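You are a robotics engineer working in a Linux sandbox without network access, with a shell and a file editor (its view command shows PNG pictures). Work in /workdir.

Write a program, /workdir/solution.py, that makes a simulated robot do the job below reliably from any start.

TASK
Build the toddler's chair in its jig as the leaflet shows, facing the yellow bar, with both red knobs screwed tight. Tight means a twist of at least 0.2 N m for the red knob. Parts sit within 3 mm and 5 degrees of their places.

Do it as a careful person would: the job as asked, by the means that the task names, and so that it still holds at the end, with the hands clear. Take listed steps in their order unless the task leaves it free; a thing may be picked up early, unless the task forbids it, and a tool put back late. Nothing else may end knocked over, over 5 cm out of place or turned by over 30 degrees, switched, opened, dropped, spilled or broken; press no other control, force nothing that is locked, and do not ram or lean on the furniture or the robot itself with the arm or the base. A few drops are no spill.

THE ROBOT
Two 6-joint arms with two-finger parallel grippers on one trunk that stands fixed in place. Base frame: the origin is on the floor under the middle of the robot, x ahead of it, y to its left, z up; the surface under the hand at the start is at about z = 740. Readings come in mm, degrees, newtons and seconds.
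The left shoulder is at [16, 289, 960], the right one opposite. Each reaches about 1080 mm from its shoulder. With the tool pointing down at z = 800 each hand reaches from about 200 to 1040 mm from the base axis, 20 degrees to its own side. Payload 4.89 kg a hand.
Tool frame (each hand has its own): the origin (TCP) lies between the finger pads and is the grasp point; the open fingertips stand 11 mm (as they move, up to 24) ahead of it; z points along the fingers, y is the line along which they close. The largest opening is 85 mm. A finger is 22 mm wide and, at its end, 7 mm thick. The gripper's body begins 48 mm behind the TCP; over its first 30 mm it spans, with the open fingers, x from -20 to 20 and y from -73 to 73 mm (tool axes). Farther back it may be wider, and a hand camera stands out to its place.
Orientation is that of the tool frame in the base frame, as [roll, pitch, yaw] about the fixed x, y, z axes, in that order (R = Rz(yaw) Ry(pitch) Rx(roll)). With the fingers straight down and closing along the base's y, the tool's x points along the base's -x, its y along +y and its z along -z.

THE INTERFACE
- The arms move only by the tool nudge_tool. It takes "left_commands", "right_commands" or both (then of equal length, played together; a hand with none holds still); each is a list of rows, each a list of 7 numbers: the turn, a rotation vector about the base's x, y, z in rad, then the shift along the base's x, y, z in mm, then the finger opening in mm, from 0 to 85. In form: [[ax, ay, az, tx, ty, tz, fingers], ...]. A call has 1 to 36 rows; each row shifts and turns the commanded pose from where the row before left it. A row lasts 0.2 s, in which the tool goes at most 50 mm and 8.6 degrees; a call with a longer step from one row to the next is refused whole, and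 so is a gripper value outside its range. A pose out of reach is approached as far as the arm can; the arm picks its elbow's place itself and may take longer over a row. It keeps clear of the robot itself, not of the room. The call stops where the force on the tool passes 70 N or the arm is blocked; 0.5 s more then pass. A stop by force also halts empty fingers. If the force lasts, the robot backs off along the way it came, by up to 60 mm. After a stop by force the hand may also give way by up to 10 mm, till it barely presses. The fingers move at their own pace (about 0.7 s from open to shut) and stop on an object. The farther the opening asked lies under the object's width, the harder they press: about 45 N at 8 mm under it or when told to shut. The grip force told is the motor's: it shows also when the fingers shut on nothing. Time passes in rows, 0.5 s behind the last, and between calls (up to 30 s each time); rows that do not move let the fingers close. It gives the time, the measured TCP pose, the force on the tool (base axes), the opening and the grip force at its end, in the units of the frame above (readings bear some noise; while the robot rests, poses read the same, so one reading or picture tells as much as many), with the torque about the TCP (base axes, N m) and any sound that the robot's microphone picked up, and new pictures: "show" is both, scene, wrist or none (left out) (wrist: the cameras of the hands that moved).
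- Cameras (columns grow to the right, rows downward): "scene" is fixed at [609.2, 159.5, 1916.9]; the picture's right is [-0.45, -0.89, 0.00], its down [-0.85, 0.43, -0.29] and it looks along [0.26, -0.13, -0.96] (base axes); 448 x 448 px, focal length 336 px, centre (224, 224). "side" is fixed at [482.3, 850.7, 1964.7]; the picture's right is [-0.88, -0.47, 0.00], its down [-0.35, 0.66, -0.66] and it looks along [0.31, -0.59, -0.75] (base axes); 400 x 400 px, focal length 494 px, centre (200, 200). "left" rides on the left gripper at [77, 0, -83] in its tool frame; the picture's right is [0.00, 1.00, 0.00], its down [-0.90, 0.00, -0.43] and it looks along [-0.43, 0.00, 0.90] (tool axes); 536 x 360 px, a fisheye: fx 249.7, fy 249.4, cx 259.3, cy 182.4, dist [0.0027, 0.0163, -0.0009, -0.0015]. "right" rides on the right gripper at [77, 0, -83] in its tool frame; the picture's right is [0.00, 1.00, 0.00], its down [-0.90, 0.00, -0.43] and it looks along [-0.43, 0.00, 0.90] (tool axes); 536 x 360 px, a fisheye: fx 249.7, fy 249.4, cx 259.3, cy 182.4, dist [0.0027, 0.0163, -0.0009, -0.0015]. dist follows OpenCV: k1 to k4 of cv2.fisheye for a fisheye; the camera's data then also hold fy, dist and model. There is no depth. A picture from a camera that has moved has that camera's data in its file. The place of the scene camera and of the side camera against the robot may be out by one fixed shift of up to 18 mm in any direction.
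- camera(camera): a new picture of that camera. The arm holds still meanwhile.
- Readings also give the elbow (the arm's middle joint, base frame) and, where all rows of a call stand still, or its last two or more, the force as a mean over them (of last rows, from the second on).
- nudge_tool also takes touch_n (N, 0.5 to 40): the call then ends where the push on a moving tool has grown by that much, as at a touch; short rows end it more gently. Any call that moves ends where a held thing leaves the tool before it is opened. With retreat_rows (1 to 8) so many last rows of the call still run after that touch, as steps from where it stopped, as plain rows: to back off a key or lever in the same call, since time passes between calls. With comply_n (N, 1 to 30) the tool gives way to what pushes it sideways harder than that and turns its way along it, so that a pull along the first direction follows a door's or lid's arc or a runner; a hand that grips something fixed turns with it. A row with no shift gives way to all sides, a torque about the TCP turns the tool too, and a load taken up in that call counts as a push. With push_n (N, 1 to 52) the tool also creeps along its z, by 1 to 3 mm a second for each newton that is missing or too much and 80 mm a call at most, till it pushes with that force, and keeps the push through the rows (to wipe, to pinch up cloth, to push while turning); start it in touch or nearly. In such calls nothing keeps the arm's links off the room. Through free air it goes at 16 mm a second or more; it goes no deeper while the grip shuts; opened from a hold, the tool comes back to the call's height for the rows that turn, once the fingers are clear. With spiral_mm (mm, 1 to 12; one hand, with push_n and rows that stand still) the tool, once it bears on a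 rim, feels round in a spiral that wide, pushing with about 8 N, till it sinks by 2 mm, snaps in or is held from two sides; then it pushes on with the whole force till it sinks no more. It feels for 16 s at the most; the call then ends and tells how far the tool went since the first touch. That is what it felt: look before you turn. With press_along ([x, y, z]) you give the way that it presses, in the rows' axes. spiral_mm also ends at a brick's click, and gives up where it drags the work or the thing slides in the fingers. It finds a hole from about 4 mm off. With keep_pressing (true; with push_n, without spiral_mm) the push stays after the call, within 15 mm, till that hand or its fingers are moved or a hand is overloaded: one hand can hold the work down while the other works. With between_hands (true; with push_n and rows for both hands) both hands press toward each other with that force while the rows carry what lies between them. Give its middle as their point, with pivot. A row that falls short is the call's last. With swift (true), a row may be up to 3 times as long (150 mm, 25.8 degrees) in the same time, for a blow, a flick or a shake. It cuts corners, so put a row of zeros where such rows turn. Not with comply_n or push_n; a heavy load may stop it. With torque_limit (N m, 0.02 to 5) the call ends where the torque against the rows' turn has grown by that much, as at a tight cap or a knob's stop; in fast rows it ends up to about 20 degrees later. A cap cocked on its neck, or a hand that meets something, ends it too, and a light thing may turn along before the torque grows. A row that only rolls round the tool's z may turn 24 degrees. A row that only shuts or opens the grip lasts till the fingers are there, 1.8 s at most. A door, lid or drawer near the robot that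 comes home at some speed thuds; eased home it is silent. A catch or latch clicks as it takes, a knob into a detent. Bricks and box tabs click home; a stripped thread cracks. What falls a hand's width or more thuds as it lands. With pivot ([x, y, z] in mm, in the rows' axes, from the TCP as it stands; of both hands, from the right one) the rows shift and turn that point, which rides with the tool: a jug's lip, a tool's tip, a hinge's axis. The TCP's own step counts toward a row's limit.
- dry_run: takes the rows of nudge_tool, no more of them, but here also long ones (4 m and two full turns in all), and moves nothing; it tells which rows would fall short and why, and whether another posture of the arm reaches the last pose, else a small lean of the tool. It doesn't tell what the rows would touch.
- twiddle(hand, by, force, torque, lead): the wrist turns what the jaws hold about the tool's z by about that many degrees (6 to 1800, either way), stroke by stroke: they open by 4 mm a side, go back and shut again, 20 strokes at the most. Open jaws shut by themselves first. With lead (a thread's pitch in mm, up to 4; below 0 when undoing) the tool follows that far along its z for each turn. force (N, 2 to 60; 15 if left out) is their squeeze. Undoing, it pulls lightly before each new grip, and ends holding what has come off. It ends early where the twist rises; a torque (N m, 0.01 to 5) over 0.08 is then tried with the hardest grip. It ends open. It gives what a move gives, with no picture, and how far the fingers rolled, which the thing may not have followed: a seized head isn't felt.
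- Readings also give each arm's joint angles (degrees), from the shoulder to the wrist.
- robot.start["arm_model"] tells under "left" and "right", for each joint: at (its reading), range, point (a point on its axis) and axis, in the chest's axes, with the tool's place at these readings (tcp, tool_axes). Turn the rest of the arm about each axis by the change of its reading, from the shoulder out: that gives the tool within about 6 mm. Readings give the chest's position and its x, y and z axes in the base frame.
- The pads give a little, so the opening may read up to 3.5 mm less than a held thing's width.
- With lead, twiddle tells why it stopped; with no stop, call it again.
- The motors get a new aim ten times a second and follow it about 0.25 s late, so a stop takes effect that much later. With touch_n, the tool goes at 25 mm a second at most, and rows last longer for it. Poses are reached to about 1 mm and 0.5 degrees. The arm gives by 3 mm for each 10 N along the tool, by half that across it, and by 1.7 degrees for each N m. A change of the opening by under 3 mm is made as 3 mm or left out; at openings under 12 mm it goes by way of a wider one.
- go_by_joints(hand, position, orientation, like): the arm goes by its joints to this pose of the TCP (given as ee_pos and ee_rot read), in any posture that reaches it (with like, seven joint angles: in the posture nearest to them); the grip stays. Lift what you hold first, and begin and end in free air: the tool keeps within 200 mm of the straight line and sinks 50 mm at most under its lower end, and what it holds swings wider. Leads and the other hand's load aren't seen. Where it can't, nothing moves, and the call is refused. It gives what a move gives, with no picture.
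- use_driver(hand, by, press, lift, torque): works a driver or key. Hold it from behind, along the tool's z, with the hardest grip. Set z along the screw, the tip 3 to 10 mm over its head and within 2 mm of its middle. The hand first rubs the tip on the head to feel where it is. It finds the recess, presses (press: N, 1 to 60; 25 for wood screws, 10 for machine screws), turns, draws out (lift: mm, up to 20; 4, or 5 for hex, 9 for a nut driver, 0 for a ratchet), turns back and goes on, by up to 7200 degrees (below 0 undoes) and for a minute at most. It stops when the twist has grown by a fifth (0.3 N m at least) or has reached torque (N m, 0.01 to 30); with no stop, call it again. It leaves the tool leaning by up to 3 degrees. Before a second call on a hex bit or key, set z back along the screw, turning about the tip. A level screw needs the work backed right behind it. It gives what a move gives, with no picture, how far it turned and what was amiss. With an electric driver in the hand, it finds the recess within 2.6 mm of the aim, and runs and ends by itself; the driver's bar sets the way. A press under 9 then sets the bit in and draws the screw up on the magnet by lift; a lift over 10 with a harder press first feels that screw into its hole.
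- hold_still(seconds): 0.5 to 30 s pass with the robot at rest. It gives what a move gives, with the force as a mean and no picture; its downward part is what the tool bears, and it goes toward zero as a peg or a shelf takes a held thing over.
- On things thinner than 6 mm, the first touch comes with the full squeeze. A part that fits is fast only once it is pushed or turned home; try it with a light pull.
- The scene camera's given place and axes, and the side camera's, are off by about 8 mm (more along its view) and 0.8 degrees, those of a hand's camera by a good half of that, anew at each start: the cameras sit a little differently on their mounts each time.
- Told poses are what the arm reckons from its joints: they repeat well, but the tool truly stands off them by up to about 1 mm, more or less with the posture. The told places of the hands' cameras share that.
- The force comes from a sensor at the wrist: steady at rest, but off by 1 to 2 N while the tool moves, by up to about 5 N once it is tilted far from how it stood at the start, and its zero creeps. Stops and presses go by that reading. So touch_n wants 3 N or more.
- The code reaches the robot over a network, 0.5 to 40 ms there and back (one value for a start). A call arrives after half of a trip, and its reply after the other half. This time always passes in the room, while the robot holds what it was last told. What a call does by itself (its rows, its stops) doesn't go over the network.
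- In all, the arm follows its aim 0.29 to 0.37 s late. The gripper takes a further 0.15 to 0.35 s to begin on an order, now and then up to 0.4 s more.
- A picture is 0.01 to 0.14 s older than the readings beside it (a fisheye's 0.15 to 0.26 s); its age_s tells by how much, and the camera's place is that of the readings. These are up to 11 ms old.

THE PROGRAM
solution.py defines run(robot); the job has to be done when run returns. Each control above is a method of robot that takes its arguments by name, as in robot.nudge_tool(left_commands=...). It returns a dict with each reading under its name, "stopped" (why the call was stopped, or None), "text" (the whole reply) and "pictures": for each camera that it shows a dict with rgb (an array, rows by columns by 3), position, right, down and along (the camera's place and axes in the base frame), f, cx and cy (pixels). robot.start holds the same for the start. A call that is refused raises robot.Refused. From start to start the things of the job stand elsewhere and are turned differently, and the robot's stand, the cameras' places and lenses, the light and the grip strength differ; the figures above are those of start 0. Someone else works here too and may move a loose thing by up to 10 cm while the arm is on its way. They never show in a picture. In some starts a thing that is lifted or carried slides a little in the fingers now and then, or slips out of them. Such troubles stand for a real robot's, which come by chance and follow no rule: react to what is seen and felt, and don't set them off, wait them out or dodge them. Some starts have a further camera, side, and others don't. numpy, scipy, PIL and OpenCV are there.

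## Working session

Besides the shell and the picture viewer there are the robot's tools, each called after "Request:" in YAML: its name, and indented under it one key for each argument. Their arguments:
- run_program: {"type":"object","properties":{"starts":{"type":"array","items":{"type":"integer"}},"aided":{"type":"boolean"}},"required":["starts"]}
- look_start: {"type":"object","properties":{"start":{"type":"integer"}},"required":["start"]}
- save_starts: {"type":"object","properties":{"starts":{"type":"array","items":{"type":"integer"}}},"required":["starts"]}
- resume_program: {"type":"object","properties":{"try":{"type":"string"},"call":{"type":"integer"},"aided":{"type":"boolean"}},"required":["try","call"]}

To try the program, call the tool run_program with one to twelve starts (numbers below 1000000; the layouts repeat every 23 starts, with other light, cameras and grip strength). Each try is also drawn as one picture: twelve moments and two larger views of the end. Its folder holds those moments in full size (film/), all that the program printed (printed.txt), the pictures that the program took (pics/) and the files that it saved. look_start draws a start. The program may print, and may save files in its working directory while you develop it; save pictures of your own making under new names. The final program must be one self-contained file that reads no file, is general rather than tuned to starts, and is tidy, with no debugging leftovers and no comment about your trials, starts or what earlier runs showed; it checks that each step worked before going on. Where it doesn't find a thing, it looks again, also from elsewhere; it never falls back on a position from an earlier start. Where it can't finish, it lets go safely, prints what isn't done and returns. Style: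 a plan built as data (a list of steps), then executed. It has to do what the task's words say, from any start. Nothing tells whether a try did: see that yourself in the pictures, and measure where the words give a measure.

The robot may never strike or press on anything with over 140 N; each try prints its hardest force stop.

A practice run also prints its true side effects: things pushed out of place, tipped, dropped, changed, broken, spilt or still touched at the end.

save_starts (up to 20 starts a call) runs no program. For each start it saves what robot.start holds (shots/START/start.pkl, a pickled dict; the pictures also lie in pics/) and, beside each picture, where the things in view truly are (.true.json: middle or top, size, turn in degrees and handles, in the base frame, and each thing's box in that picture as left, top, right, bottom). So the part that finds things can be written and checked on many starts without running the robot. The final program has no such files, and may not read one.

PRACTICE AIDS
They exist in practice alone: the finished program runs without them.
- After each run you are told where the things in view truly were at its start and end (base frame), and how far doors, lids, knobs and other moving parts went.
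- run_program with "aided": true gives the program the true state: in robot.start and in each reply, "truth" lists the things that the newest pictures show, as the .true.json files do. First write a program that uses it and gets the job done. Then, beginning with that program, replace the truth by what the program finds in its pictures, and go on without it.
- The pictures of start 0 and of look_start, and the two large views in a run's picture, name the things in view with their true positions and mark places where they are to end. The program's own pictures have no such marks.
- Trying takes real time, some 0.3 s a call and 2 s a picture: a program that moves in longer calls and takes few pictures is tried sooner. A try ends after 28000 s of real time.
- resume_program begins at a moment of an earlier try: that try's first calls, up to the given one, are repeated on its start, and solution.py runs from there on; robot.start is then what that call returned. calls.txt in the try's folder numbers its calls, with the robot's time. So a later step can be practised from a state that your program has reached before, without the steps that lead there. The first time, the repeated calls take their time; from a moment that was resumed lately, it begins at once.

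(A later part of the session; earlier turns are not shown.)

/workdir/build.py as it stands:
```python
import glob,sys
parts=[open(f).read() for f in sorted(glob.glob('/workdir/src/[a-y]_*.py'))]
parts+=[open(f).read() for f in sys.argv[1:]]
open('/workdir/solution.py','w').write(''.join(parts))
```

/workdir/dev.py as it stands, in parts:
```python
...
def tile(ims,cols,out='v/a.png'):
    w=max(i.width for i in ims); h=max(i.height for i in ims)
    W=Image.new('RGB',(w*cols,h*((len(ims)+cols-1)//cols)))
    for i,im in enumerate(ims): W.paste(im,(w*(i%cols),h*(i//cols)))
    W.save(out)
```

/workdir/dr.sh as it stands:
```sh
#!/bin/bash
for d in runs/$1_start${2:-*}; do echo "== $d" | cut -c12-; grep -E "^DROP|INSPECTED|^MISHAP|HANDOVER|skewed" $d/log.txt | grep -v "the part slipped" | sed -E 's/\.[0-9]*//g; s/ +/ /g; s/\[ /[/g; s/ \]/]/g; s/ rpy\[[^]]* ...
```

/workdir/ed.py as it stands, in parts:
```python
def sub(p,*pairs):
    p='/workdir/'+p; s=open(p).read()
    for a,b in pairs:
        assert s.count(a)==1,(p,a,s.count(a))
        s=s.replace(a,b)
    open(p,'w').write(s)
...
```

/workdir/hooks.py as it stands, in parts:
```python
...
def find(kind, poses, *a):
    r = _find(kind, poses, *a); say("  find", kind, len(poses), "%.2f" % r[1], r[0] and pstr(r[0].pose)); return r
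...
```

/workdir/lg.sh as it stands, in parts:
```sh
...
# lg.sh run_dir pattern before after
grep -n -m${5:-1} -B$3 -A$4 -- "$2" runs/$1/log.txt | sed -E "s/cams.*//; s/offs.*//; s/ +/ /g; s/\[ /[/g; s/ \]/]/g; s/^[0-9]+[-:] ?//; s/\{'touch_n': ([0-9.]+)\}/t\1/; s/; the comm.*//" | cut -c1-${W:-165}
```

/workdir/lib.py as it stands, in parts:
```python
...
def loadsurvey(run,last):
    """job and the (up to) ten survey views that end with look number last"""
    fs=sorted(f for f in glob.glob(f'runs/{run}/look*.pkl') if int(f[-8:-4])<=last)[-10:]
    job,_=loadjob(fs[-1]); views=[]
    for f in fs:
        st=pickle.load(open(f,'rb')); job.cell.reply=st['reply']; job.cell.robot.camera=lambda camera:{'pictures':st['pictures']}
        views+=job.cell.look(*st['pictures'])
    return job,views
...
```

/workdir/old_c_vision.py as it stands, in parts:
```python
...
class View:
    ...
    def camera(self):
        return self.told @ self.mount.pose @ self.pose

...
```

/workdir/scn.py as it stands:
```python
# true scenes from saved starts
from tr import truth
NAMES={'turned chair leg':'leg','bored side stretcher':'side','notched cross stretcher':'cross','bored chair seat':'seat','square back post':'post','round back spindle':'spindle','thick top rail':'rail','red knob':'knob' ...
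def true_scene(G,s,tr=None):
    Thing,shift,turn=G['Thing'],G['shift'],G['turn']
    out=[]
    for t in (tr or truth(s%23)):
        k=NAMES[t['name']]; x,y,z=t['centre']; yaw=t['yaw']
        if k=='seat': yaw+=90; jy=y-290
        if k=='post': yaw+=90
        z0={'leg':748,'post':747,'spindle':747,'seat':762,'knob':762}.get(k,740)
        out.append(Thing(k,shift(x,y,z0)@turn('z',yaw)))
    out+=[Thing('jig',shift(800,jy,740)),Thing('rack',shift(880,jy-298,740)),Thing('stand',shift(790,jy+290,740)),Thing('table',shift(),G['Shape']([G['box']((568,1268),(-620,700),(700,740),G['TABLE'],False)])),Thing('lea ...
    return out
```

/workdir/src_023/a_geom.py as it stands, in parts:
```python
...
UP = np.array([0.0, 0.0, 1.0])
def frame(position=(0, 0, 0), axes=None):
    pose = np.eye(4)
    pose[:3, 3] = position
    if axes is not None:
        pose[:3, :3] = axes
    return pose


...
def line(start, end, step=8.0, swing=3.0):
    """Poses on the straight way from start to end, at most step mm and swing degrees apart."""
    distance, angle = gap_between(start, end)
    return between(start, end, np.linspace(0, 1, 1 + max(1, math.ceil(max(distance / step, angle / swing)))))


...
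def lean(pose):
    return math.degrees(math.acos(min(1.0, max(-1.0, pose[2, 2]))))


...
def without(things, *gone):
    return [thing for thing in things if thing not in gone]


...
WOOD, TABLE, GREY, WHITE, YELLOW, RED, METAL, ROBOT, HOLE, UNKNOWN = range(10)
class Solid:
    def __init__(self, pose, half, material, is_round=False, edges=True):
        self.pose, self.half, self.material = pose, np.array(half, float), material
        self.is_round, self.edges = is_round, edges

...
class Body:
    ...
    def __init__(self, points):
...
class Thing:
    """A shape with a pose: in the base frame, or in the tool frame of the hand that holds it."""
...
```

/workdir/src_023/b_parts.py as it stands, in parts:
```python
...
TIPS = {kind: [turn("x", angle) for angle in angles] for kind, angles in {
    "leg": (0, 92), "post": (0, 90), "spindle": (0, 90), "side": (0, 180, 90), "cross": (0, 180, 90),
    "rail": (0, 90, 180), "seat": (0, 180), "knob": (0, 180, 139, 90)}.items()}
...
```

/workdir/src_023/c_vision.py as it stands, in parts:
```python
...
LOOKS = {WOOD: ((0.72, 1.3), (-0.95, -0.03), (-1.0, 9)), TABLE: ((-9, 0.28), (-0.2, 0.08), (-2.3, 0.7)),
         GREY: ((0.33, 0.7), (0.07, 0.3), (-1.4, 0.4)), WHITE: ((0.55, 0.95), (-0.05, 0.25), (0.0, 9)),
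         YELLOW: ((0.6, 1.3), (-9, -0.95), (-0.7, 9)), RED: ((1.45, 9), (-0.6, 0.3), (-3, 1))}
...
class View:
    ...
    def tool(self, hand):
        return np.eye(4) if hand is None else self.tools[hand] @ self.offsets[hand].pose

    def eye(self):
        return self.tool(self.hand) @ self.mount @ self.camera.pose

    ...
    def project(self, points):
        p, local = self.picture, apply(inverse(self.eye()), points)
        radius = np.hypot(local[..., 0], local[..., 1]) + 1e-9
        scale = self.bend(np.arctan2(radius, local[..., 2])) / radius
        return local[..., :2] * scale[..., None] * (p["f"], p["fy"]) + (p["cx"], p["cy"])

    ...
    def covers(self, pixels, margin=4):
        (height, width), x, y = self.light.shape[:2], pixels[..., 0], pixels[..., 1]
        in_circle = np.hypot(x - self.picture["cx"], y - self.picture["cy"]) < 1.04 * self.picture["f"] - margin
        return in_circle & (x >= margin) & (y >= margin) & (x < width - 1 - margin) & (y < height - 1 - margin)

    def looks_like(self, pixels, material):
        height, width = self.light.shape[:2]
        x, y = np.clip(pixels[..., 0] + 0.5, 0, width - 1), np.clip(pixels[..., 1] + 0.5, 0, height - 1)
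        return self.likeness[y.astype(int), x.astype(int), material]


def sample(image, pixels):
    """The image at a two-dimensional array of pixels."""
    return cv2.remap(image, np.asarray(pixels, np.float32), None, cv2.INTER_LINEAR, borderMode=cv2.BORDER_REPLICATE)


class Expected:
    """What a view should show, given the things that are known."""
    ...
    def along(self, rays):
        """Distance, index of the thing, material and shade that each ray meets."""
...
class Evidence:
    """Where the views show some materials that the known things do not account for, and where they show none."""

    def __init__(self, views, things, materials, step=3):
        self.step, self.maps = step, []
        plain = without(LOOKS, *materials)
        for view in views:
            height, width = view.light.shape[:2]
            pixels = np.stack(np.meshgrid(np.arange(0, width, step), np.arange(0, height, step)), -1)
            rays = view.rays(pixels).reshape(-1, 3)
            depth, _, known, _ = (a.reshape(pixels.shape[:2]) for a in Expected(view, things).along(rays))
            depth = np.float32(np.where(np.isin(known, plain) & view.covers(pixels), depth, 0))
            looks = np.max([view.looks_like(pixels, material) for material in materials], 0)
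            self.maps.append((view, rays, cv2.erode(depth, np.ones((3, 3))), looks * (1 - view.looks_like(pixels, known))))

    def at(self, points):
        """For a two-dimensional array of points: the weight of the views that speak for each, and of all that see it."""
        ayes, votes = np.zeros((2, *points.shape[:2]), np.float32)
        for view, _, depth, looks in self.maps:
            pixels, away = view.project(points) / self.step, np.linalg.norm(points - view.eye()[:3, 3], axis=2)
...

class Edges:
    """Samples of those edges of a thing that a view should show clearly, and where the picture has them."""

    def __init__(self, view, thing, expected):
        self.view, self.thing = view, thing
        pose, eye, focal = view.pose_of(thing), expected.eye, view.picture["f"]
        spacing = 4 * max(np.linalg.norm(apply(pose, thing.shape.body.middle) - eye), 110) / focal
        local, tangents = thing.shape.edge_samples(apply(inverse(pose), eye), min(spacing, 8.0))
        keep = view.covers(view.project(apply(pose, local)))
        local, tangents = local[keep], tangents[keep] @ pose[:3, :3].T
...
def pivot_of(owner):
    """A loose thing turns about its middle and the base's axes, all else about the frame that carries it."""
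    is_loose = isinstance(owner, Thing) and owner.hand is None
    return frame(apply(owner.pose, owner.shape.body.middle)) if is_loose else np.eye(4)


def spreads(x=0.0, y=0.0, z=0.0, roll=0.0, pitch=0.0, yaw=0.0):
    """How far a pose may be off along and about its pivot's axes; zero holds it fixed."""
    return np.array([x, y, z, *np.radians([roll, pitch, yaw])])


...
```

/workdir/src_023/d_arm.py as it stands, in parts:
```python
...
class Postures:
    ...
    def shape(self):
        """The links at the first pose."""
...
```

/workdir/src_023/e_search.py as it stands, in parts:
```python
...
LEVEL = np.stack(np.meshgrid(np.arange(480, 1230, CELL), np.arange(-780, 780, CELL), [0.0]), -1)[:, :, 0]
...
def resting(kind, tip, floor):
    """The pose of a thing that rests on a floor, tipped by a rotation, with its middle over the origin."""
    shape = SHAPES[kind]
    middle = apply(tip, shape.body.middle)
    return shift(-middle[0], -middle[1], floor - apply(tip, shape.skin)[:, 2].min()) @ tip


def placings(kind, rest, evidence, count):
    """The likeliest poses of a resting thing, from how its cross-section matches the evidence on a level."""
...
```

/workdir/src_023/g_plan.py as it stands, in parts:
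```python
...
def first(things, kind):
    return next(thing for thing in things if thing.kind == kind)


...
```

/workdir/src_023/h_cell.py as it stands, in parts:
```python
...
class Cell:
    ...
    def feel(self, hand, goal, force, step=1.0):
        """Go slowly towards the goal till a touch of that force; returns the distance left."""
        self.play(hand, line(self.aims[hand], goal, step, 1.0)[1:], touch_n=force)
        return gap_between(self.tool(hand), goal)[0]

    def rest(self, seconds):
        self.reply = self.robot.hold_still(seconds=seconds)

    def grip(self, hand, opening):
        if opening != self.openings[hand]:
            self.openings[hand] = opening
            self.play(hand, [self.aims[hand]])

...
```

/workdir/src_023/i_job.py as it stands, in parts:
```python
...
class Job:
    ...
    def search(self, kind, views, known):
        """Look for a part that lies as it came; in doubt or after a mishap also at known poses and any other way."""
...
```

```bash
cd /workdir && cat trk.py; ./py trk.py 023_start103 post 380 470
```

```text
import pickle,sys,glob
run,name=sys.argv[1:3]; a,b=(int(x) for x in sys.argv[3:5]) if len(sys.argv)>3 else (0,9999)
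last=None
for f in sorted(glob.glob(f'runs/{run}/look*.pkl')):
    n=int(f[-8:-4])
    if a<=n<=b:
        st=pickle.load(open(f,'rb'))
        s=' '.join('%s y%d t%d'%([int(c) for c in t['centre']],t['yaw'],t['tilt']) for t in st['reply'].get('truth',[]) if name in t['name'])
        if s!=last and s: print(n,s)
        last=s or last
382 [916, -168, 852] y-90 t0 [901, 96, 986] y-90 t0
398 [900, -96, 1016] y-90 t1 [901, 96, 986] y-90 t0
403 [901, -96, 986] y-90 t0 [901, 96, 986] y-90 t0
440 [900, -96, 986] y-90 t0 [899, 96, 987] y-90 t0
446 [899, -95, 987] y-90 t0 [899, 97, 987] y-90 t0
453 [993, -97, 759] y160 t98 [901, 96, 986] y-90 t0
462 [993, -97, 759] y160 t98 [900, 96, 987] y-90 t0
466 [993, -97, 759] y160 t98 [900, 96, 986] y-89 t0
```

```bash
cd /workdir && cat > t/s1.py <<'E'
import glob,re,collections
C=collections.Counter()
for f in sorted(glob.glob('runs/02[0-3]_start*/log.txt')):
    kind=None; seq=[]
    for l in open(f):
        if l.startswith('  take'): kind=l.split()[1]; seq=[]
        m=re.search(r"touch_n': (\d+)\}.* dev \[ *(\S+) +(\S+) +(\S+?) *\]",l)
        if m and m.group(1)!='7': seq.append((m.group(1),m.group(4)))
        if l.startswith('  insert'):
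            C[kind,l.split()[1],len(seq)]+=1
            if len(seq)>1: print(f[5:17],kind,l.split()[1],' '.join('%s:%s'%s for s in seq))
            seq=[]
        if 'thud' in l and 0: print(f,l[:60])
print(sorted(C.items()))
E
./py t/s1.py; grep -c thud runs/02[0-2]_start*/log.txt | grep -v ":0"; grep -ohE "g [0-9.]+ .*" runs/02[0-3]_start*/log.txt | sed -E 's/^g [0-9.]+ +//; s/stopped in row [0-9]+ \([a-z ]+\)://; s/[0-9.]+/N/g' | sort | uniq -c | sort -rn | head -20
```

```text
020_start1/l leg True 5:18.3 6:2.1
020_start1/l cross True 5:9. 6:1.7
020_start1/l seat False 5:4.9 6:4. 8:2.9
020_start1/l seat False 5:5.4 6:5.1 8:3.8
020_start1/l seat True 5:2.2 6:-0.7
020_start10/ cross False 5:9.3 6:9.2
020_start10/ cross False 5:9.5 6:9.6
020_start10/ cross False 5:9.3 6:9.3
020_start10/ cross False 5:9.4 6:9.4
020_start10/ spindle False 5:3.1 6:2.8
020_start10/ spindle False 5:3.1 6:3.
020_start10/ spindle False 5:3.4 6:3.3
020_start10/ spindle True 5:2.9 6:2.8
020_start10/ spindle False 5:3.9 6:3.8
020_start10/ spindle False 5:3.5 6:3.4
020_start10/ spindle False 5:3.7 6:3.6
020_start10/ spindle False 5:3.1 6:3.
020_start10/ spindle True 5:3.2 6:2.8
020_start12/ spindle False 5:2.9 6:3.
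020_start12/ spindle False 5:3.1 6:3.1
020_start12/ rail True 5:2.9 6:2.7
020_start12/ knob True 5:7.8 6:1.4
020_start14/ spindle False 5:3.1 6:3.
020_start14/ spindle False 5:3.6 6:3.3
020_start14/ spindle False 5:3.3 6:3.3
020_start14/ spindle False 5:3.3 6:3.1
020_start14/ spindle False 5:3.2 6:3.4
020_start16/ leg True 5:18.5 6:2.2
020_start22/ spindle False 5:3.3 6:3.
020_start22/ spindle False 5:3.3 6:3.1
020_start22/ spindle False 5:3.1 6:3.1
020_start22/ spindle False 5:3.3 6:3.3
020_start22/ spindle False 5:3.2 6:3.1
020_start22/ spindle False 5:3.1 6:3.1
020_start22/ spindle False 5:3. 6:3.
020_start22/ spindle False 5:3. 6:3.
020_start3/l leg True 5:18.2 6:2.
020_start3/l spindle False 5:3.2 6:3.2
020_start3/l spindle False 5:3.2 6:3.2
020_start3/l spindle False 5:3.4 6:3.4
020_start3/l spindle False 5:3.5 6:3.5
021_start11/ cross True 5:7.5 6:0.
021_start11/ seat True 5:4.5 6:3. 8:1.8
021_start15/ knob True 5:8.8 6:2.6
021_start17/ leg True 5:18. 6:2.
021_start17/ cross True 5:8.4 6:0.9
021_start18/ post True 5:14.7 6:1.7
021_start18/ rail True 5:5.9 6:4.1
021_start19/ rail False 5:11.9 6:11.5 8:9.5
021_start19/ rail False 5:50.1 6:48.4
021_start19/ rail False 5:4.6 6:2.4
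021_start5/l post True 5:13.3 6:2.1
021_start7/l post True 5:13.7 6:1.8
021_start8/l post False 5:16.4 6:16.
021_start8/l post True 5:13.3 6:1.3
021_start8/l post True 5:13. 6:1.1
021_start9/l seat False 5:12.9 6:14.6 8:6.8
021_start9/l seat False 5:14.9 6:12.7 8:12.8
021_start9/l seat True 5:4.3 6:2.3
023_start101 seat False 5:6. 6:3.3
023_start103 rail False 5:11.5 6:10.7 8:7.2
023_start103 rail False 5:6. 6:4.5
023_start108 spindle False 5:29. 6:29.
023_start108 spindle False 5:29.1 6:29.
023_start108 spindle False 5:29. 6:29.4
023_start108 spindle False 5:29.1 6:29.7
023_start108 spindle False 5:27.1 6:27.
023_start108 spindle False 5:26.5 6:26.4
023_start108 spindle False 5:29. 6:29.4
023_start108 spindle False 5:30.5 6:30.8
023_start108 spindle False 5:25.9 6:26.3
023_start108 spindle False 5:26.5 6:26.3
023_start108 spindle False 5:28.3 6:28.6
023_start108 spindle False 5:27.8 6:28.2
023_start108 spindle False 5:27.6 6:27.7
023_start108 spindle False 5:27.3 6:27.4
023_start108 spindle False 5:28.9 6:29.2
023_start108 spindle False 5:26.8 6:27.
[(('cross', 'False', 2), 4), (('cross', 'True', 1), 24), (('cross', 'True', 2), 3), (('knob', 'True', 1), 26), (('knob', 'True', 2), 2), (('leg', 'True', 1), 119), (('leg', 'True', 2), 4), (('post', 'False', 2), 1), (('post', 'True', 1), 28), (('post', 'True', 2), 5), (('rail', 'False', 1), 1), (('rail', 'False', 2), 3), (('rail', 'False', 3), 2), (('rail', 'True', 1), 11), (('rail', 'True', 2), 2), (('seat', 'False', 2), 1), (('seat', 'False', 3), 4), (('seat', 'True', 1), 23), (('seat', 'True', 2), 2), (('seat', 'True', 3), 1), (('side', 'True', 1), 57), (('spindle', 'False', 2), 42), (('spindle', 'True', 1), 65), (('spindle', 'True', 2), 2)]
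runs/020_start1/log.txt:1
runs/020_start10/log.txt:1
runs/020_start3/log.txt:1
runs/021_start19/log.txt:2
  14439 
    175 N None
    164  the force on the tool changed by as much as was asked; the 
    150  the force on the tool changed by as much as was asked; the  
     17 the arm fell short 
     16 [-N  N  N ] true [N, -N, N] tilt N err [-N  N -N] lean N
     15 N [N  N N] rpy[-N  N  N]
     11  the force on the tool changed by as much as was asked; the c 
      8 [N N N ] true [N, -N, N] tilt N err [-N  N -N] lean N
      8 [N N N ] true [N, -N, N] tilt N err [ N  N -N] lean N
      8 [-N -N  N ] true [N, -N, N] tilt N err [-N -N -N] lean N
      6 N [ N -N  N] rpy[ N  N N]
      6  the arm was blocked (forearm on something outside); the com 
      5 thud
      5 [-N  N  N ] true [N, -N, N] tilt N err [-N -N -N] lean N
      5 [ N -N  N ] true [N, -N, N] tilt N err [ N -N -N] lean N
      5 N [N -N N] rpy[-N  -N   N]
      5 N [N  N N] rpy[ N -N -N]
      5 N [N  N N ] rpy[N N N]
      5 N [ N -N  N] rpy[-N  N -N]
```

```bash
cd /workdir && sed -n '430,436p' runs/023_start103/calls.txt | cut -c1-200; grep -n -B12 -A3 "insert False" runs/021_start19/log.txt | sed -E "s/cams.*//; s/ +/ /g; s/\[ /[/g; s/ \]/]/g; s/\{'touch_n': ([0-9.]+)\}/t\1/" | cut -c1-190 | head -24; grep -n "thud" runs/02[0-3]*/log.txt | cut -c1-60
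```

```text
430 998.7 s nudge_tool
431 999.9 s nudge_tool
432 1007.7 s nudge_tool
433 1010.3 s nudge_tool
434 1018.1 s nudge_tool
435 1019.8 s nudge_tool
436 1027.6 s nudge_tool
515- gauge rail ['0.87/401', '0.66/417'] vs home [2.3 -0.9 55.3] rpy[-0.7 -3.9 -0.4] hold [23.7 -0.3 90.2] rpy[179.8 59.2 -179.3] offs [array([1.4, 0.1, -0.5]), array([-0.5, -0.8, -1.])]
516- #385 865s l 4 [900.6 240.3 1130.2] rpy[178.1 -59.1 -88.] dev [0. 0.5 -0.3] [-0.01 0.15 -0.01] F [-0.8, 0.0, -3.3] T [-0.18, -0.05, 0.13] g 24.0 
517- look0387 ('left', 'right')
518- gauge rail ['0.83/325', '0.31/404'] vs home [1.1 -1.1 59.7] rpy[-1. -0. -0.] hold [24. -1. 90.] rpy[178.6 59.2 -179.3] offs [array([0.8, -0.4, -0.7]), array([-0.4, -0.9, -1.1])]
519- #388 868s l 3 [899.9 238.8 1130.9] rpy[176.5 -58.8 -86.6] dev [-0. -0.4 0.4] [0.29 -0.19 0.01] F [-1.4, 0.1, -2.7] T [-0.12, -0.09, 0.2] g 24.0 
520- #389 869s l 3 [899.9 238.9 1121.6] rpy[176.6 -59.1 -86.7] dev [-0. -0.3 0.1] [-0.01 -0.26 -0.01] F [-0.7, -0.7, -1.9] T [0.03, -0.04, 0.12] g 24.0 
521- #391 879s l 53 t5 [900.5 239.8 1080.9] rpy[176.9 -59.9 -86.8] dev [0.6 0.6 11.9] [-0.8 -0.45 0.15] F [-0.4, 0.5, -2.1] T [-0.33, -0.17, 0.14] g 24.0 stopped in row 9 (left hand): the fo
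522- #392 887s l 36 [899.6 238.8 1080.6] rpy[175.8 -58.5 -86.1] dev [-0.3 -0.4 1.2] [0.56 0.2 -0.09] F [0.1, 0.1, -1.3] T [-0.12, -0.34, 0.21] g 24.0 
523- #393 889s l 11 t6 [899.8 239.4 1080.5] rpy[175.9 -58.6 -86.1] dev [-0.1 0.2 11.5] [0.47 0.14 -0.01] F [0.0, -0.5, -1.4] T [-0.17, -0.29, 0.2] g 24.0 stopped in row 6 (left hand): the fo
524- #394 897s l 36 [899.8 238.5 1079.5] rpy[175.8 -58.9 -85.9] dev [-0.1 -0.7 0.5] [0.17 0.17 0.11] F [0.1, 0.6, -1.1] T [0.01, -0.34, 0.19] g 24.0 
525- #395 898s l 11 t8 [899.7 239.1 1078.5] rpy[176. -59. -86.1] dev [-0.2 -0.1 9.5] [0.07 0.06 0.08] F [-0.4, 0.9, -1.5] T [-0.2, -0.34, 0.2] g 24.0 stopped in row 7 (left hand): the force 
526- #396 906s l 36 [900.1 238.5 1077.8] rpy[176. -58.9 -86.1] dev [0.2 -0.7 0.8] [0.17 0.07 0.08] F [0.1, 0.4, -1.7] T [-0.05, -0.27, 0.14] g 24.0 
527: insert False
528- #397 908s l 7 [899.2 238.4 1131.3] rpy[175.4 -59.1 -86.] dev [-0.7 -0.8 0.3] [-0.05 0.36 -0.34] F [-1.5, 0.4, -3.3] T [-0.22, -0.1, 0.19] g 24.0 
529- #398 913s r 18 [805.9 150.1 1123.1] rpy[-179.6 -59.8 -0.2] dev [-0.6 0.3 -0.3] [0.2 0.2 0.15] F [1.2, 3.4, 0.8] T [-0.23, 0.21, -0.43] g 84.9 
530- watching
531- look0400 ('left', 'right')
532- gauge rail ['0.96/480', '0.29/488'] vs home [-2. 0.5 61.3] rpy[0.2 0.5 0.3] hold [25. -1.7 89.8] rpy[177.6 58.7 179.7] offs [array([0.8, -0.4, 0.2]), array([1.1, -0.5, -0.6])]
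533- #401 916s l 3 [900.3 239.9 1131.1] rpy[176.3 -58.3 -86.8] dev [0.2 -0.2 0.3] [0.31 -0.19 0.23] F [-1.6, 0.7, -2.9] T [-0.19, -0.12, 0.21] g 24.0 
534- look0403 ('left', 'right')
535- gauge rail ['0.96/460', '0.34/492'] vs home [0.2 -0.6 60.] rpy[-0.4 -0.3 0.2] hold [25.1 -1.9 89.7] rpy[177.4 58.7 179.6] offs [array([0.7, -0.1, -0.]), array([0.9, -0.5, -0.3])]
536- #404 918s l 3 [900.1 240. 1130.8] rpy[175.3 -58.7 -86.5] dev [-0.1 0.1 0.1] [-0.13 0.14 -0.31] F [-1.3, -0.3, -3.1] T [-0.13, -0.09, 0.17] g 24.0 
537- #405 920s l 3 [900.2 240.3 1121.] rpy[175.3 -58.6 -85.9] dev [-0. 0.4 -0.7] [-0.03 0.15 0.29] F [-0.8, -0.3, -2.6] T [-0.07, -0.06, 0.12] g 24.0 
538- #407 921s l 52 t5 [900.3 240.2 1119.3] rpy[175.4 -58.5 -86.] dev [0.1 0.3 50.1] [0.07 0.1 0.27] F [-1.3, -0.5, -0.2] T [0.0, -0.11, 0.2] g 24.0 stopped in row 7 (left hand): the force o
runs/020_start1/log.txt:451:    #358 810s r 9  [ 844.3 -233.
runs/020_start10/log.txt:567:    #457 1057s r 6  [ 589.5 -13
runs/020_start3/log.txt:532:    #401 915s r 7  [592.4 -91.9 
runs/021_start19/log.txt:544:    #413 945s r 18  [ 836.6   7
runs/021_start19/log.txt:578:    #443 1006s l 6  [ 899.9  24
runs/023_start103/log.txt:595:    #451 1067s r 6  [ 809.8 -1
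runs/023_start110/log.txt:632:    #439 1089s r 1  [ 844.3 -2
```

```bash
cd /workdir && cat > probe3.py <<'E'


MODE = "A"
def run(robot):
    cell = Cell(robot); cell.openings["left"] = 0
    def tell(s):
        r = robot.camera(camera="right"); h = "left"
        print(s, [(t["name"][-5:], t["centre"], t["tilt"]) for t in r["truth"] if "rail" in t["name"] or "post" in t["name"]], cell.reply[h + "_ee_pos"], cell.reply[h + "_contact_force"], cell.reply[h + "_ft_torque"], cell.reply["stopped"])
    tell("start")
    if MODE == "A":
        cell.grip("left", 40); cell.rest(1); tell("open")
        cell.grip("left", 0); cell.rest(1); tell("shut")
    base = cell.tool("left")
    for force in (10, 15, 20):
        cell.feel("left", frame((*base[:2, 3], 1069.5), base[:3, :3]), force); tell(force)
    cell.grip("left", 40); cell.rest(1); tell("open")
E
python build.py probe3.py
```

```text
(no output)
```

Request:
resume_program:
  try: "023_start103"
  call: 433
  aided: true

```text
start 103: the program ran to its end; ended at 1028 s after 16 calls; force stops 0; side effects: none; picture: runs/025_start103/film.png
truly, at the start (base frame, mm): turned chair leg middle [844.0, -168.0, 823.0], turned -90.0 degrees; turned chair leg middle [844.0, -234.0, 823.0], turned -90.0 degrees; turned chair leg middle [844.0, -300.0, 823.0], turned -90.0 degrees; turned chair leg middle [844.0, -366.0, 823.0], turned -90.0 degrees; bored side stretcher middle [703.0, -321.0, 748.0], turned 129.0 degrees; bored side stretcher middle [633.0, -85.0, 748.0], turned 101.0 degrees; notched cross stretcher middle [1046.0, -35.0, 748.0], turned -21.0 degrees; bored chair seat middle [790.0, 290.0, 770.0], turned -90.0 degrees; square back post middle [916.0, -168.0, 852.0], turned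 -90.0 degrees; square back post middle [916.0, -234.0, 852.0], turned -90.0 degrees; round back spindle middle [916.0, -305.0, 837.0], turned -90.0 degrees; round back spindle middle [916.0, -367.0, 837.0], turned -90.0 degrees; round back spindle middle [916.0, -429.0, 837.0], turned -90.0 degrees; thick top rail middle [961.0, 354.0, 757.0], turned -87.0 degrees; red knob middle [874.0, -444.0, 774.0], turned -92.0 degrees; red knob middle [784.0, -432.0, 774.0], turned -90.0 degrees
truly, at the end (base frame, mm): turned chair leg middle [870.0, 85.0, 821.0], turned -85.0 degrees; turned chair leg middle [730.0, -85.0, 821.0], turned -90.0 degrees; turned chair leg middle [730.0, 85.0, 821.0], turned -92.0 degrees; turned chair leg middle [870.0, -85.0, 821.0], turned -90.0 degrees; bored side stretcher middle [800.0, -85.0, 804.0], turned -180.0 degrees; bored side stretcher middle [800.0, 85.0, 804.0], turned -180.0 degrees; notched cross stretcher middle [800.0, 0.0, 804.0], turned -90.0 degrees; bored chair seat middle [810.0, 0.0, 888.0], turned -90.0 degrees; square back post middle [901.0, -96.0, 986.0], turned -90.0 degrees; square back post middle [900.0, 96.0, 986.0], turned -90.0 degrees; round back spindle middle [900.0, -48.0, 971.0], turned -75.0 degrees; round back spindle middle [900.0, 0.0, 971.0], turned -70.0 degrees; round back spindle middle [900.0, 48.0, 971.0], turned -82.0 degrees; thick top rail middle [900.0, 0.0, 1063.0], turned -90.0 degrees; red knob middle [874.0, -444.0, 774.0], turned -92.0 degrees; red knob middle [784.0, -432.0, 774.0], turned -90.0 degrees
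start [(' post', [901.0, -96.0, 986.0], 0), (' post', [900.0, 96.0, 987.0], 0), (' rail', [901.0, 0.0, 1073.0], 2)] [900.5, 65.9, 1080.6] [1.7, 1.7, -1.9] [-0.09, -0.01, -0.28] stopped in row 10 (left hand): the force on the tool changed by as much as was asked; the commanded pose now lies on the row's line, as far along as the tool got
open [(' post', [901.0, -96.0, 986.0], 0), (' post', [901.0, 96.0, 986.0], 0), (' rail', [901.0, 0.0, 1063.0], 0)] [900.0, 65.5, 1081.1] [1.9, 1.5, -0.7] [-0.16, 0.14, -0.31] None
shut [(' post', [901.0, -96.0, 986.0], 0), (' post', [900.0, 96.0, 987.0], 0), (' rail', [900.0, 0.0, 1063.0], 1)] [900.3, 65.6, 1081.3] [2.9, 1.8, -0.4] [-0.18, -0.04, -0.37] None
10 [(' post', [901.0, -96.0, 986.0], 0), (' post', [900.0, 96.0, 987.0], 0), (' rail', [900.0, 0.0, 1063.0], 1)] [900.5, 65.7, 1081.2] [2.2, 1.8, 0.4] [-0.32, -0.03, -0.31] stopped in row 7 (left hand): the force on the tool changed by as much as was asked; the commanded pose now lies on the row's line, as far along as the tool got
15 [(' post', [901.0, -96.0, 986.0], 0), (' post', [900.0, 96.0, 986.0], 0), (' rail', [900.0, 0.0, 1063.0], 1)] [900.5, 65.6, 1081.1] [2.1, 1.8, 0.8] [-0.27, -0.04, -0.28] stopped in row 10 (left hand): the force on the tool changed by as much as was asked; the commanded pose now lies on the row's line, as far along as the tool got
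20 [(' post', [901.0, -96.0, 986.0], 0), (' post', [900.0, 96.0, 986.0], 0), (' rail', [900.0, 0.0, 1063.0], 1)] [900.4, 65.6, 1081.0] [2.3, 1.5, 2.8] [-0.28, 0.0, -0.33] stopped in row 12 (left hand): the force on the tool changed by as much as was asked; the commanded pose now lies on the row's line, as far along as the tool got
open [(' post', [901.0, -96.0, 986.0], 0), (' post', [900.0, 96.0, 986.0], 0), (' rail', [900.0, 0.0, 1063.0], 0)] [899.7, 65.0, 1080.7] [1.5, 1.9, -0.5] [-0.19, 0.12, -0.27] None
```

```bash
cd /workdir && cat t/k2.py; ./dr.sh 023 104; ./dr.sh 023 111; grep -nE "search|^STEP look" runs/023_start104/log.txt | cut -c1-140 | sed -n '8,22p'; grep -nE "search|^STEP look" runs/023_start111/log.txt | cut -c1-140 | sed -n '8,16p'
```

```text
from lib import *
import sys
run=sys.argv[1]; a,b=int(sys.argv[2]),int(sys.argv[3]); c=np.array(eval(sys.argv[4])); ims=[]
for f in sorted(glob.glob(f'runs/{run}/look*.pkl')):
    if a<=int(f[-8:-4])<=b:
        job,views=loadjob(f)
        for v in views:
            p=v.project(c); d=np.linalg.norm(v.eye()[:3,3]-c); r=int(max(14,float(sys.argv[5])*250/d))
            if v.covers(p): ims.append(overlay(v,[],110/r,[int(p[0]-r),int(p[1]-r),int(p[0]+r),int(p[1]+r)],'%s %d'%(f[-8:-4],d)))
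tile(ims[:12],6)
_start104
DROP leg from [740 22 785] jy[ 50]; I leg true [833, 3, 779] tilt 92 err [0 -1 1] lean 92; I cross true [937, 439, 748] tilt 0 err [-0 -0 -0] lean 1;DROP spindle from [885 -9 961] jy[ 50]; I spindle False true [878, 88, 905] tilt 89 err [345 213 -126] lean 112; I spindle true [878, 88, 905] tilt 89 err [334 211 -145] lean 75;M no spindle can be had; I spindle False true [878, 88, 905] tilt 89 err [356 223 -152] lean 86; I spindle true [878, 88, 905] tilt 89 err [334 215 -146] lean 77;M no spindle can be had; I spindle true [878, 88, 905] tilt 89 err [334 214 -148] lean 79;M no spindle can be had; I spindle true [878, 88, 905] tilt 89 err [334 213 -146] lean 77;M no spindle can be had;
_start111
DROP rail from [792 154 801] jy[ 151]; I rail true [898, 152, 783] tilt 4 err [0 -0 1] lean 2;DROP leg from [822 -167 794] jy[ 151]; I leg true [821, -199, 822] tilt 26 err [-1 -1 -0] lean 24;DROP side from [662 72 888] jy[ 151]; I side true [659, -9, 767] tilt 13 err [-1 1 1] lean 12; I rail true [625, 163, 757] tilt 0 err [0 1 0] lean 0;DROP cross from [781 447 889] jy[ 151]; I cross true [952, 447, 748] tilt 0 err [249 -30 29] lean 15;M no cross can be had; I cross true [783, 446, 786] tilt 0 err [422 -27 -18] lean 10;M no cross can be had; I cross true [783, 446, 786] tilt 0 err [443 -22 -24] lean 7;M no cross can be had;
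157:STEP look over the table call 105 real 386 cpu 58 cams ['[-1.8  4.4 -9.9] rpy[-0.2  0.7  0. ]', '[ 6.  -6.6 -5.2] rpy[-0.2 -0.3  0.4]']
198:  search leg [844.8 -71.3 784.2] rpy[-94.4  56.5   5.1] true [833.0, 3.0, 779.0] tilt 92 err [ 0. -1.  2.] lean 92
406:STEP look over the table call 293 real 884 cpu 126 cams ['[-1.7  4.6 -9.6] rpy[-0.2  0.7  0.1]', '[ 5.4 -6.7 -5. ] rpy[-0.1 -0.2  0.4]']
443:  search cross [938.4 438.9 740. ] rpy[ 0.   0.  91.1] true [937.0, 439.0, 748.0] tilt 0 err [ 1. -0.  0.] lean 0
581:STEP look over the table call 424 real 1197 cpu 179 cams ['[-2.2  4.2 -9.6] rpy[-0.3  0.7  0.1]', '[ 4.9 -7.2 -4.4] rpy[-0.2 -0.3  0.3]'
614:  search spindle [1195.9  379.2  813.5] rpy[113.   -5.7  16.6] true [878.0, 88.0, 905.0] tilt 89 err [ 345.  213. -126.] lean 112
652:  search spindle [1252.3  220.5  744.1] rpy[  76.1    1.8 -154.3] true [878.0, 88.0, 905.0] tilt 89 err [ 336.  211. -139.] lean 76
696:STEP look over the table call 502 real 1379 cpu 218 cams ['[-2.4  4.2 -9.3] rpy[-0.3  0.7  0.1]', '[ 4.9 -7.2 -4.4] rpy[-0.2 -0.3  0.3]'
730:  search spindle [1250.7  222.7  746.7] rpy[  86.2    1.8 -169.7] true [878.0, 88.0, 905.0] tilt 89 err [ 356.  223. -152.] lean 86
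768:  search spindle [1254.7  223.2  744. ] rpy[  73.9    4.2 -156. ] true [878.0, 88.0, 905.0] tilt 89 err [ 340.  213. -136.] lean 73
778:STEP look over the table call 553 real 1511 cpu 252 cams ['[-2.4  4.2 -9.3] rpy[-0.3  0.7  0.1]', '[ 4.9 -7.2 -4.4] rpy[-0.2 -0.3  0.3]'
812:  search spindle [1256.5  223.3  744.4] rpy[  78.    -0.4 -152.2] true [878.0, 88.0, 905.0] tilt 89 err [ 338.  213. -142.] lean 77
822:STEP look over the table call 579 real 1587 cpu 270 cams ['[-2.4  4.2 -9.3] rpy[-0.3  0.7  0.1]', '[ 4.9 -7.2 -4.4] rpy[-0.2 -0.3  0.3]'
856:  search spindle [1179.5  379.9  792.9] rpy[105.8  -3.3  24.5] true [878.0, 88.0, 905.0] tilt 89 err [ 339.  214. -137.] lean 105
866:STEP look over the table call 605 real 1636 cpu 287 cams ['[-2.4  4.2 -9.3] rpy[-0.3  0.7  0.1]', '[ 4.9 -7.2 -4.4] rpy[-0.2 -0.3  0.3]'
73:STEP look over the table call 40 real 232 cpu 37 cams ['[ 6.5  2.9 -0.8] rpy[ 0.2 -0.1  0.4]', '[ 1.   2.  -0.1] rpy[-0.  -0.2  0.4]']
114:  search rail [896.6 152.7 765.8] rpy[  2.2  -2.4 126.4] true [898.0, 152.0, 783.0] tilt 4 err [-0.  1. -0.] lean 3
258:STEP look over the table call 173 real 628 cpu 103 cams ['[ 6.1  2.  -1. ] rpy[ 0.1 -0.1  0.4]', '[0.8 1.1 0.4] rpy[-0.  -0.2  0.4]']
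299:  search leg [ 845.5 -217.5  752.1] rpy[-11.2  22.4 116.7] true [821.0, -199.0, 822.0] tilt 26 err [-1.  0. -2.] lean 24
362:STEP look over the table call 243 real 789 cpu 127 cams ['[ 6.   1.8 -1.1] rpy[ 0.1 -0.2  0.4]', '[0.5 1.  0.3] rpy[-0.1 -0.2  0.4]']
403:  search side [655.3  -7.1 760.3] rpy[  2.3 -12.5 113.5] true [659.0, -9.0, 767.0] tilt 13 err [-3.  0.  1.] lean 12
406:  search rail [623.8 162.8 740. ] rpy[ 0.   0.  89.8] true [625.0, 163.0, 757.0] tilt 0 err [-1. -0.  0.] lean 0
513:STEP look over the table call 350 real 1088 cpu 186 cams ['[ 6.1  1.9 -0.3] rpy[ 0.  -0.1  0.5]', '[0.6 1.  0.5] rpy[-0.1 -0.2  0.4]']
550:  search cross [1200.6  418.8  769.6] rpy[ -4.3 -14.7 105.8] true [952.0, 447.0, 748.0] tilt 0 err [249. -30.  29.] lean 15
```

```bash
cd /workdir && ./py t/k2.py 023_start104 424 447 "(850,70,905)" 170 && cp v/a.png v/b.png && ./py t/k2.py 023_start111 350 373 "(783,446,786)" 170
```

```text
(no output)
```

View /workdir/v/b.png

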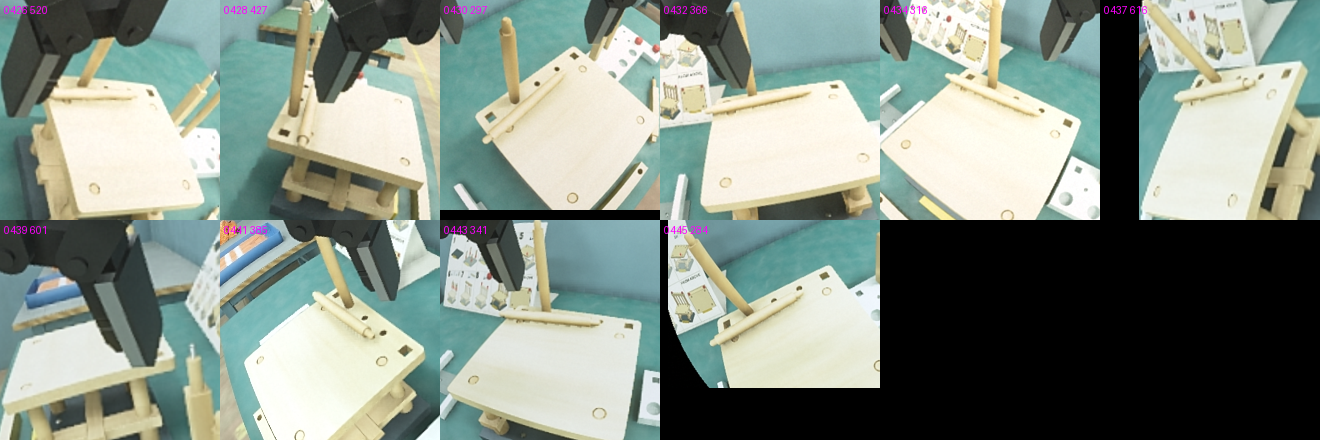

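View /workdir/v/a.png

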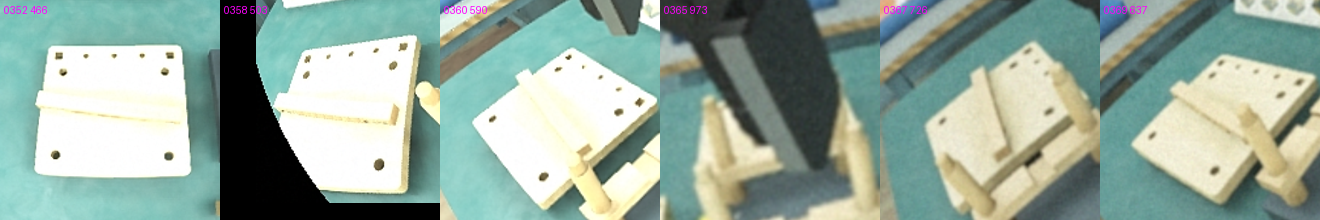

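```bash
cd /workdir && cat > t/e1.py <<'E'
from lib import *
ims=[]
for run,last in (('023_start104',445),('023_start111',371),('023_start110',24)):
    job,views=loadsurvey(run,last)
    L=np.stack(np.meshgrid(np.arange(480,1500,3.),np.arange(-900,900,3.),[740.]),-1)[:,:,0]
    acc=0;n=0
    for v in views:
        p=v.project(L); c=v.covers(p)*(v.looks_like(p,ROBOT)>0); w=c/np.linalg.norm(L-v.eye()[:3,3],axis=2)**4*(sample(v.light,p).sum(2)>0.15)
        acc=acc+w[...,None]*sample(v.light,p); n=n+w
    im=Image.fromarray(np.uint8(255*(acc/(n[...,None]+1e-20))**(1/2.2))[::-1]); d=ImageDraw.Draw(im)
    for x in (600,800,1000,1100,1200,1300): d.line([((x-480)/3,0),((x-480)/3,30)],fill=(255,0,0)); d.text(((x-480)/3,32),str(x),fill=(255,0,0))
    ims.append(im); t=first(job.things,'table').shape.skin; print(t.min(0),t.max(0))
tile(ims,3)
E
./py t/e1.py
```

```text
[ 577. -600.  700.] [1277.  705.  740.]
[ 571. -507.  700.] [1271.  777.  740.]Traceback (most recent call last):
  File "/workdir/t/e1.py", line 8, in <module>
    p=v.project(L); c=v.covers(p)*(v.looks_like(p,ROBOT)>0); w=c/np.linalg.norm(L-v.eye()[:3,3],axis=2)**4*(sample(v.light,p).sum(2)>0.15)
                                   ~~~~~~~~~~~~^^^^^^^^^
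  File "/workdir/src/c_vision.py", line 88, in looks_like
    return self.likeness[y.astype(int), x.astype(int), material]
           ^^^^^^^^^^^^^
    val = self.func(instance)
  File "/workdir/src/c_vision.py", line 40, in likeness
    colour = self.colour - self.camera.table_colour
             ~~~~~~~~~~~~^~~~~~~~~~~~~~~~~~~~~~~~~~
TypeError: unsupported operand type(s) for -: 'float' and 'NoneType'
```

View /workdir/v/a.png

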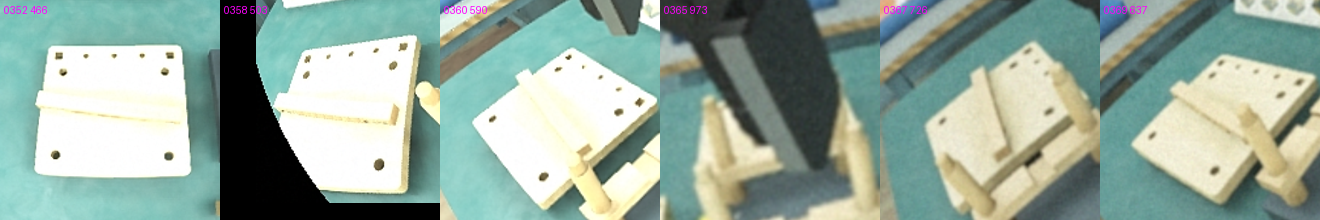

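```bash
cd /workdir && sed -i 's/\*(v.looks_like(p,ROBOT)>0)//; s/; t=first(job.things.*//' t/e1.py && ./py t/e1.py
```

```text
(no output)
```

View /workdir/v/a.png

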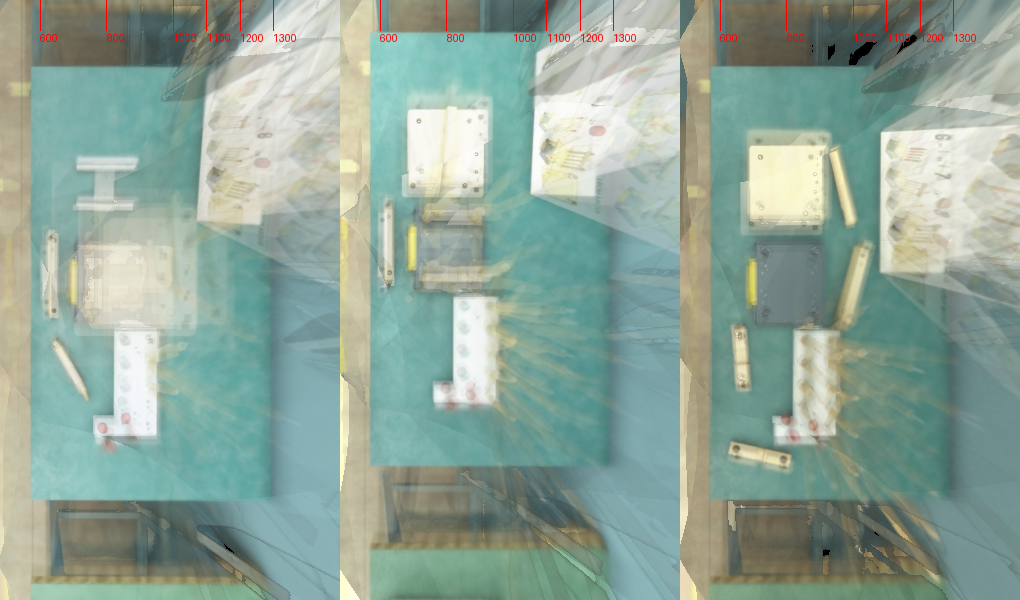

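```bash
cd /workdir && cat ed.py && cat > t/ed1.py <<'E'
from ed import *
sub('c_vision','''    def __init__(self, views, things, materials, step=3):
        self.step, self.maps = step, []
        plain = without(LOOKS, *materials)
        for view in views:
            height, width = view.light.shape[:2]
            pixels = np.stack(np.meshgrid(np.arange(0, width, step), np.arange(0, height, step)), -1)
            rays = view.rays(pixels).reshape(-1, 3)
            depth, _, known, _ = (a.reshape(pixels.shape[:2]) for a in Expected(view, things).along(rays))
            depth = np.float32(np.where(np.isin(known, plain) & view.covers(pixels), depth, 0))
            looks = np.max([view.looks_like(pixels, material) for material in materials], 0)
            self.maps.append((view, rays, cv2.erode(depth, np.ones((3, 3))), looks * (1 - view.looks_like(pixels, known))))
''','''    def __init__(self, views, things, materials, step=3):
        self.materials, self.step, self.maps = materials, step, []
        for view in views:
            height, width = view.light.shape[:2]
            pixels = np.stack(np.meshgrid(np.arange(0, width, step), np.arange(0, height, step)), -1)
            rays = view.rays(pixels).reshape(-1, 3)
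            depth, _, known, shade = (a.reshape(pixels.shape[:2]) for a in Expected(view, things).along(rays))
            telling, looks = self.judge(view, pixels, known, shade)
            depth = np.float32(np.where(telling & view.covers(pixels), depth, 0))
            self.maps.append((view, rays, cv2.erode(depth, np.ones((3, 3))), looks))

    def judge(self, view, pixels, known, _):
        """Which pixels can tell anything, and how much each speaks for a thing."""
        looks = np.max([view.looks_like(pixels, material) for material in self.materials], 0)
        return np.isin(known, without(LOOKS, *self.materials)), looks * (1 - view.looks_like(pixels, known))
''')
sub('c_vision','''class Edges:
''','''class Shading(Evidence):
    """Where the views show narrow dark marks on level faces, as from a thing of the same material that lies there."""

    def judge(self, view, pixels, known, shade):
        marks = cv2.morphologyEx(np.log(view.light[..., 2] + 0.004), cv2.MORPH_BLACKHAT, np.ones((23, 23)))
        return np.isin(known, self.materials) & (shade > 0.9), np.clip(sample(marks, pixels) / 0.2 - 0.3, 0, 1)


class Edges:
''')
E
./py t/ed1.py; cat > t/e2.py <<'E'
from lib import *
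ims=[]
for run,last,kind,true in (('023_start104',445,'spindle',(878,88,905)),('023_start104',525,'spindle',(878,88,905)),('023_start111',371,'cross',(783,446,786)),('023_start111',460,'cross',(783,446,786))):
    job,views=loadsurvey(run,last)
    things=[t for t in job.things if not (t.kind==kind and t not in job.built.values() and (lean(t.pose)>1 or kind=='cross'))]
    seat=first(things,'seat'); z=seat.pose[2,3]+16
    ev=Shading(views,things,(WOOD,),2); ev0=Evidence(views,things,(WOOD,))
    a,v=ev.at(LEVEL+(z+8)*UP); c=((seat.pose[:2,3]-LEVEL[0,0,:2])/3).astype(int)
    ims.append(Image.fromarray(np.uint8(255*np.dstack([a/(v+0.1),a/(v+0.1),v/(v+.1)*.4]))[c[1]-55:c[1]+55,c[0]-55:c[0]+55]).resize((330,330)))
    for tip in TIPS[kind]:
        for p in placings(kind,resting(kind,tip,z),ev,3):
            t,m=find(kind,[p],spreads(10,10,2,2,2,10),views,things,ev0)
            print(run[-3:],round(lean(tip)),(pivot_of(Thing(kind,p))[:3,3]-true).round(),t and (pivot_of(t)[:3,3]-true).round(),t and round(lean(t.pose)),round(m,2))
tile(ims,4)
E
./py t/e2.py
```

```text
def sub(p,*pairs):
    p='/workdir/'+p; s=open(p).read()
    for a,b in pairs:
        assert s.count(a)==1,(p,a,s.count(a))
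        s=s.replace(a,b)
    open(p,'w').write(s)
def cut(p,a,b,new):
    p='/workdir/'+p; s=open(p).read(); i=s.index(a); j=s.index(b,i) if b else len(s); open(p,'w').write(s[:i]+new+s[j:])Traceback (most recent call last):
  File "/workdir/t/ed1.py", line 2, in <module>
    sub('c_vision','''    def __init__(self, views, things, materials, step=3):
    ~~~^^^^^^^^^^^^^^^^^^^^^^^^^^^^^^^^^^^^^^^^^^^^^^^^^^^^^^^^^^^^^^^^^^^^^^^^
            self.step, self.maps = step, []
            ^^^^^^^^^^^^^^^^^^^^^^^^^^^^^^^
    ...<23 lines>...
            return np.isin(known, without(LOOKS, *self.materials)), looks * (1 - view.looks_like(pixels, known))
            ^^^^^^^^^^^^^^^^^^^^^^^^^^^^^^^^^^^^^^^^^^^^^^^^^^^^^^^^^^^^^^^^^^^^^^^^^^^^^^^^^^^^^^^^^^^^^^^^^^^^
    ''')
    ^^^^
  File "/workdir/ed.py", line 2, in sub
    p='/workdir/'+p; s=open(p).read()
                       ~~~~^^^
FileNotFoundError: [Errno 2] No such file or directory: '/workdir/c_vision'
Traceback (most recent call last):
  File "/workdir/t/e2.py", line 7, in <module>
    ev=Shading(views,things,(WOOD,),2); ev0=Evidence(views,things,(WOOD,))
       ^^^^^^^
NameError: name 'Shading' is not defined. Did you mean: 'heading'?
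```

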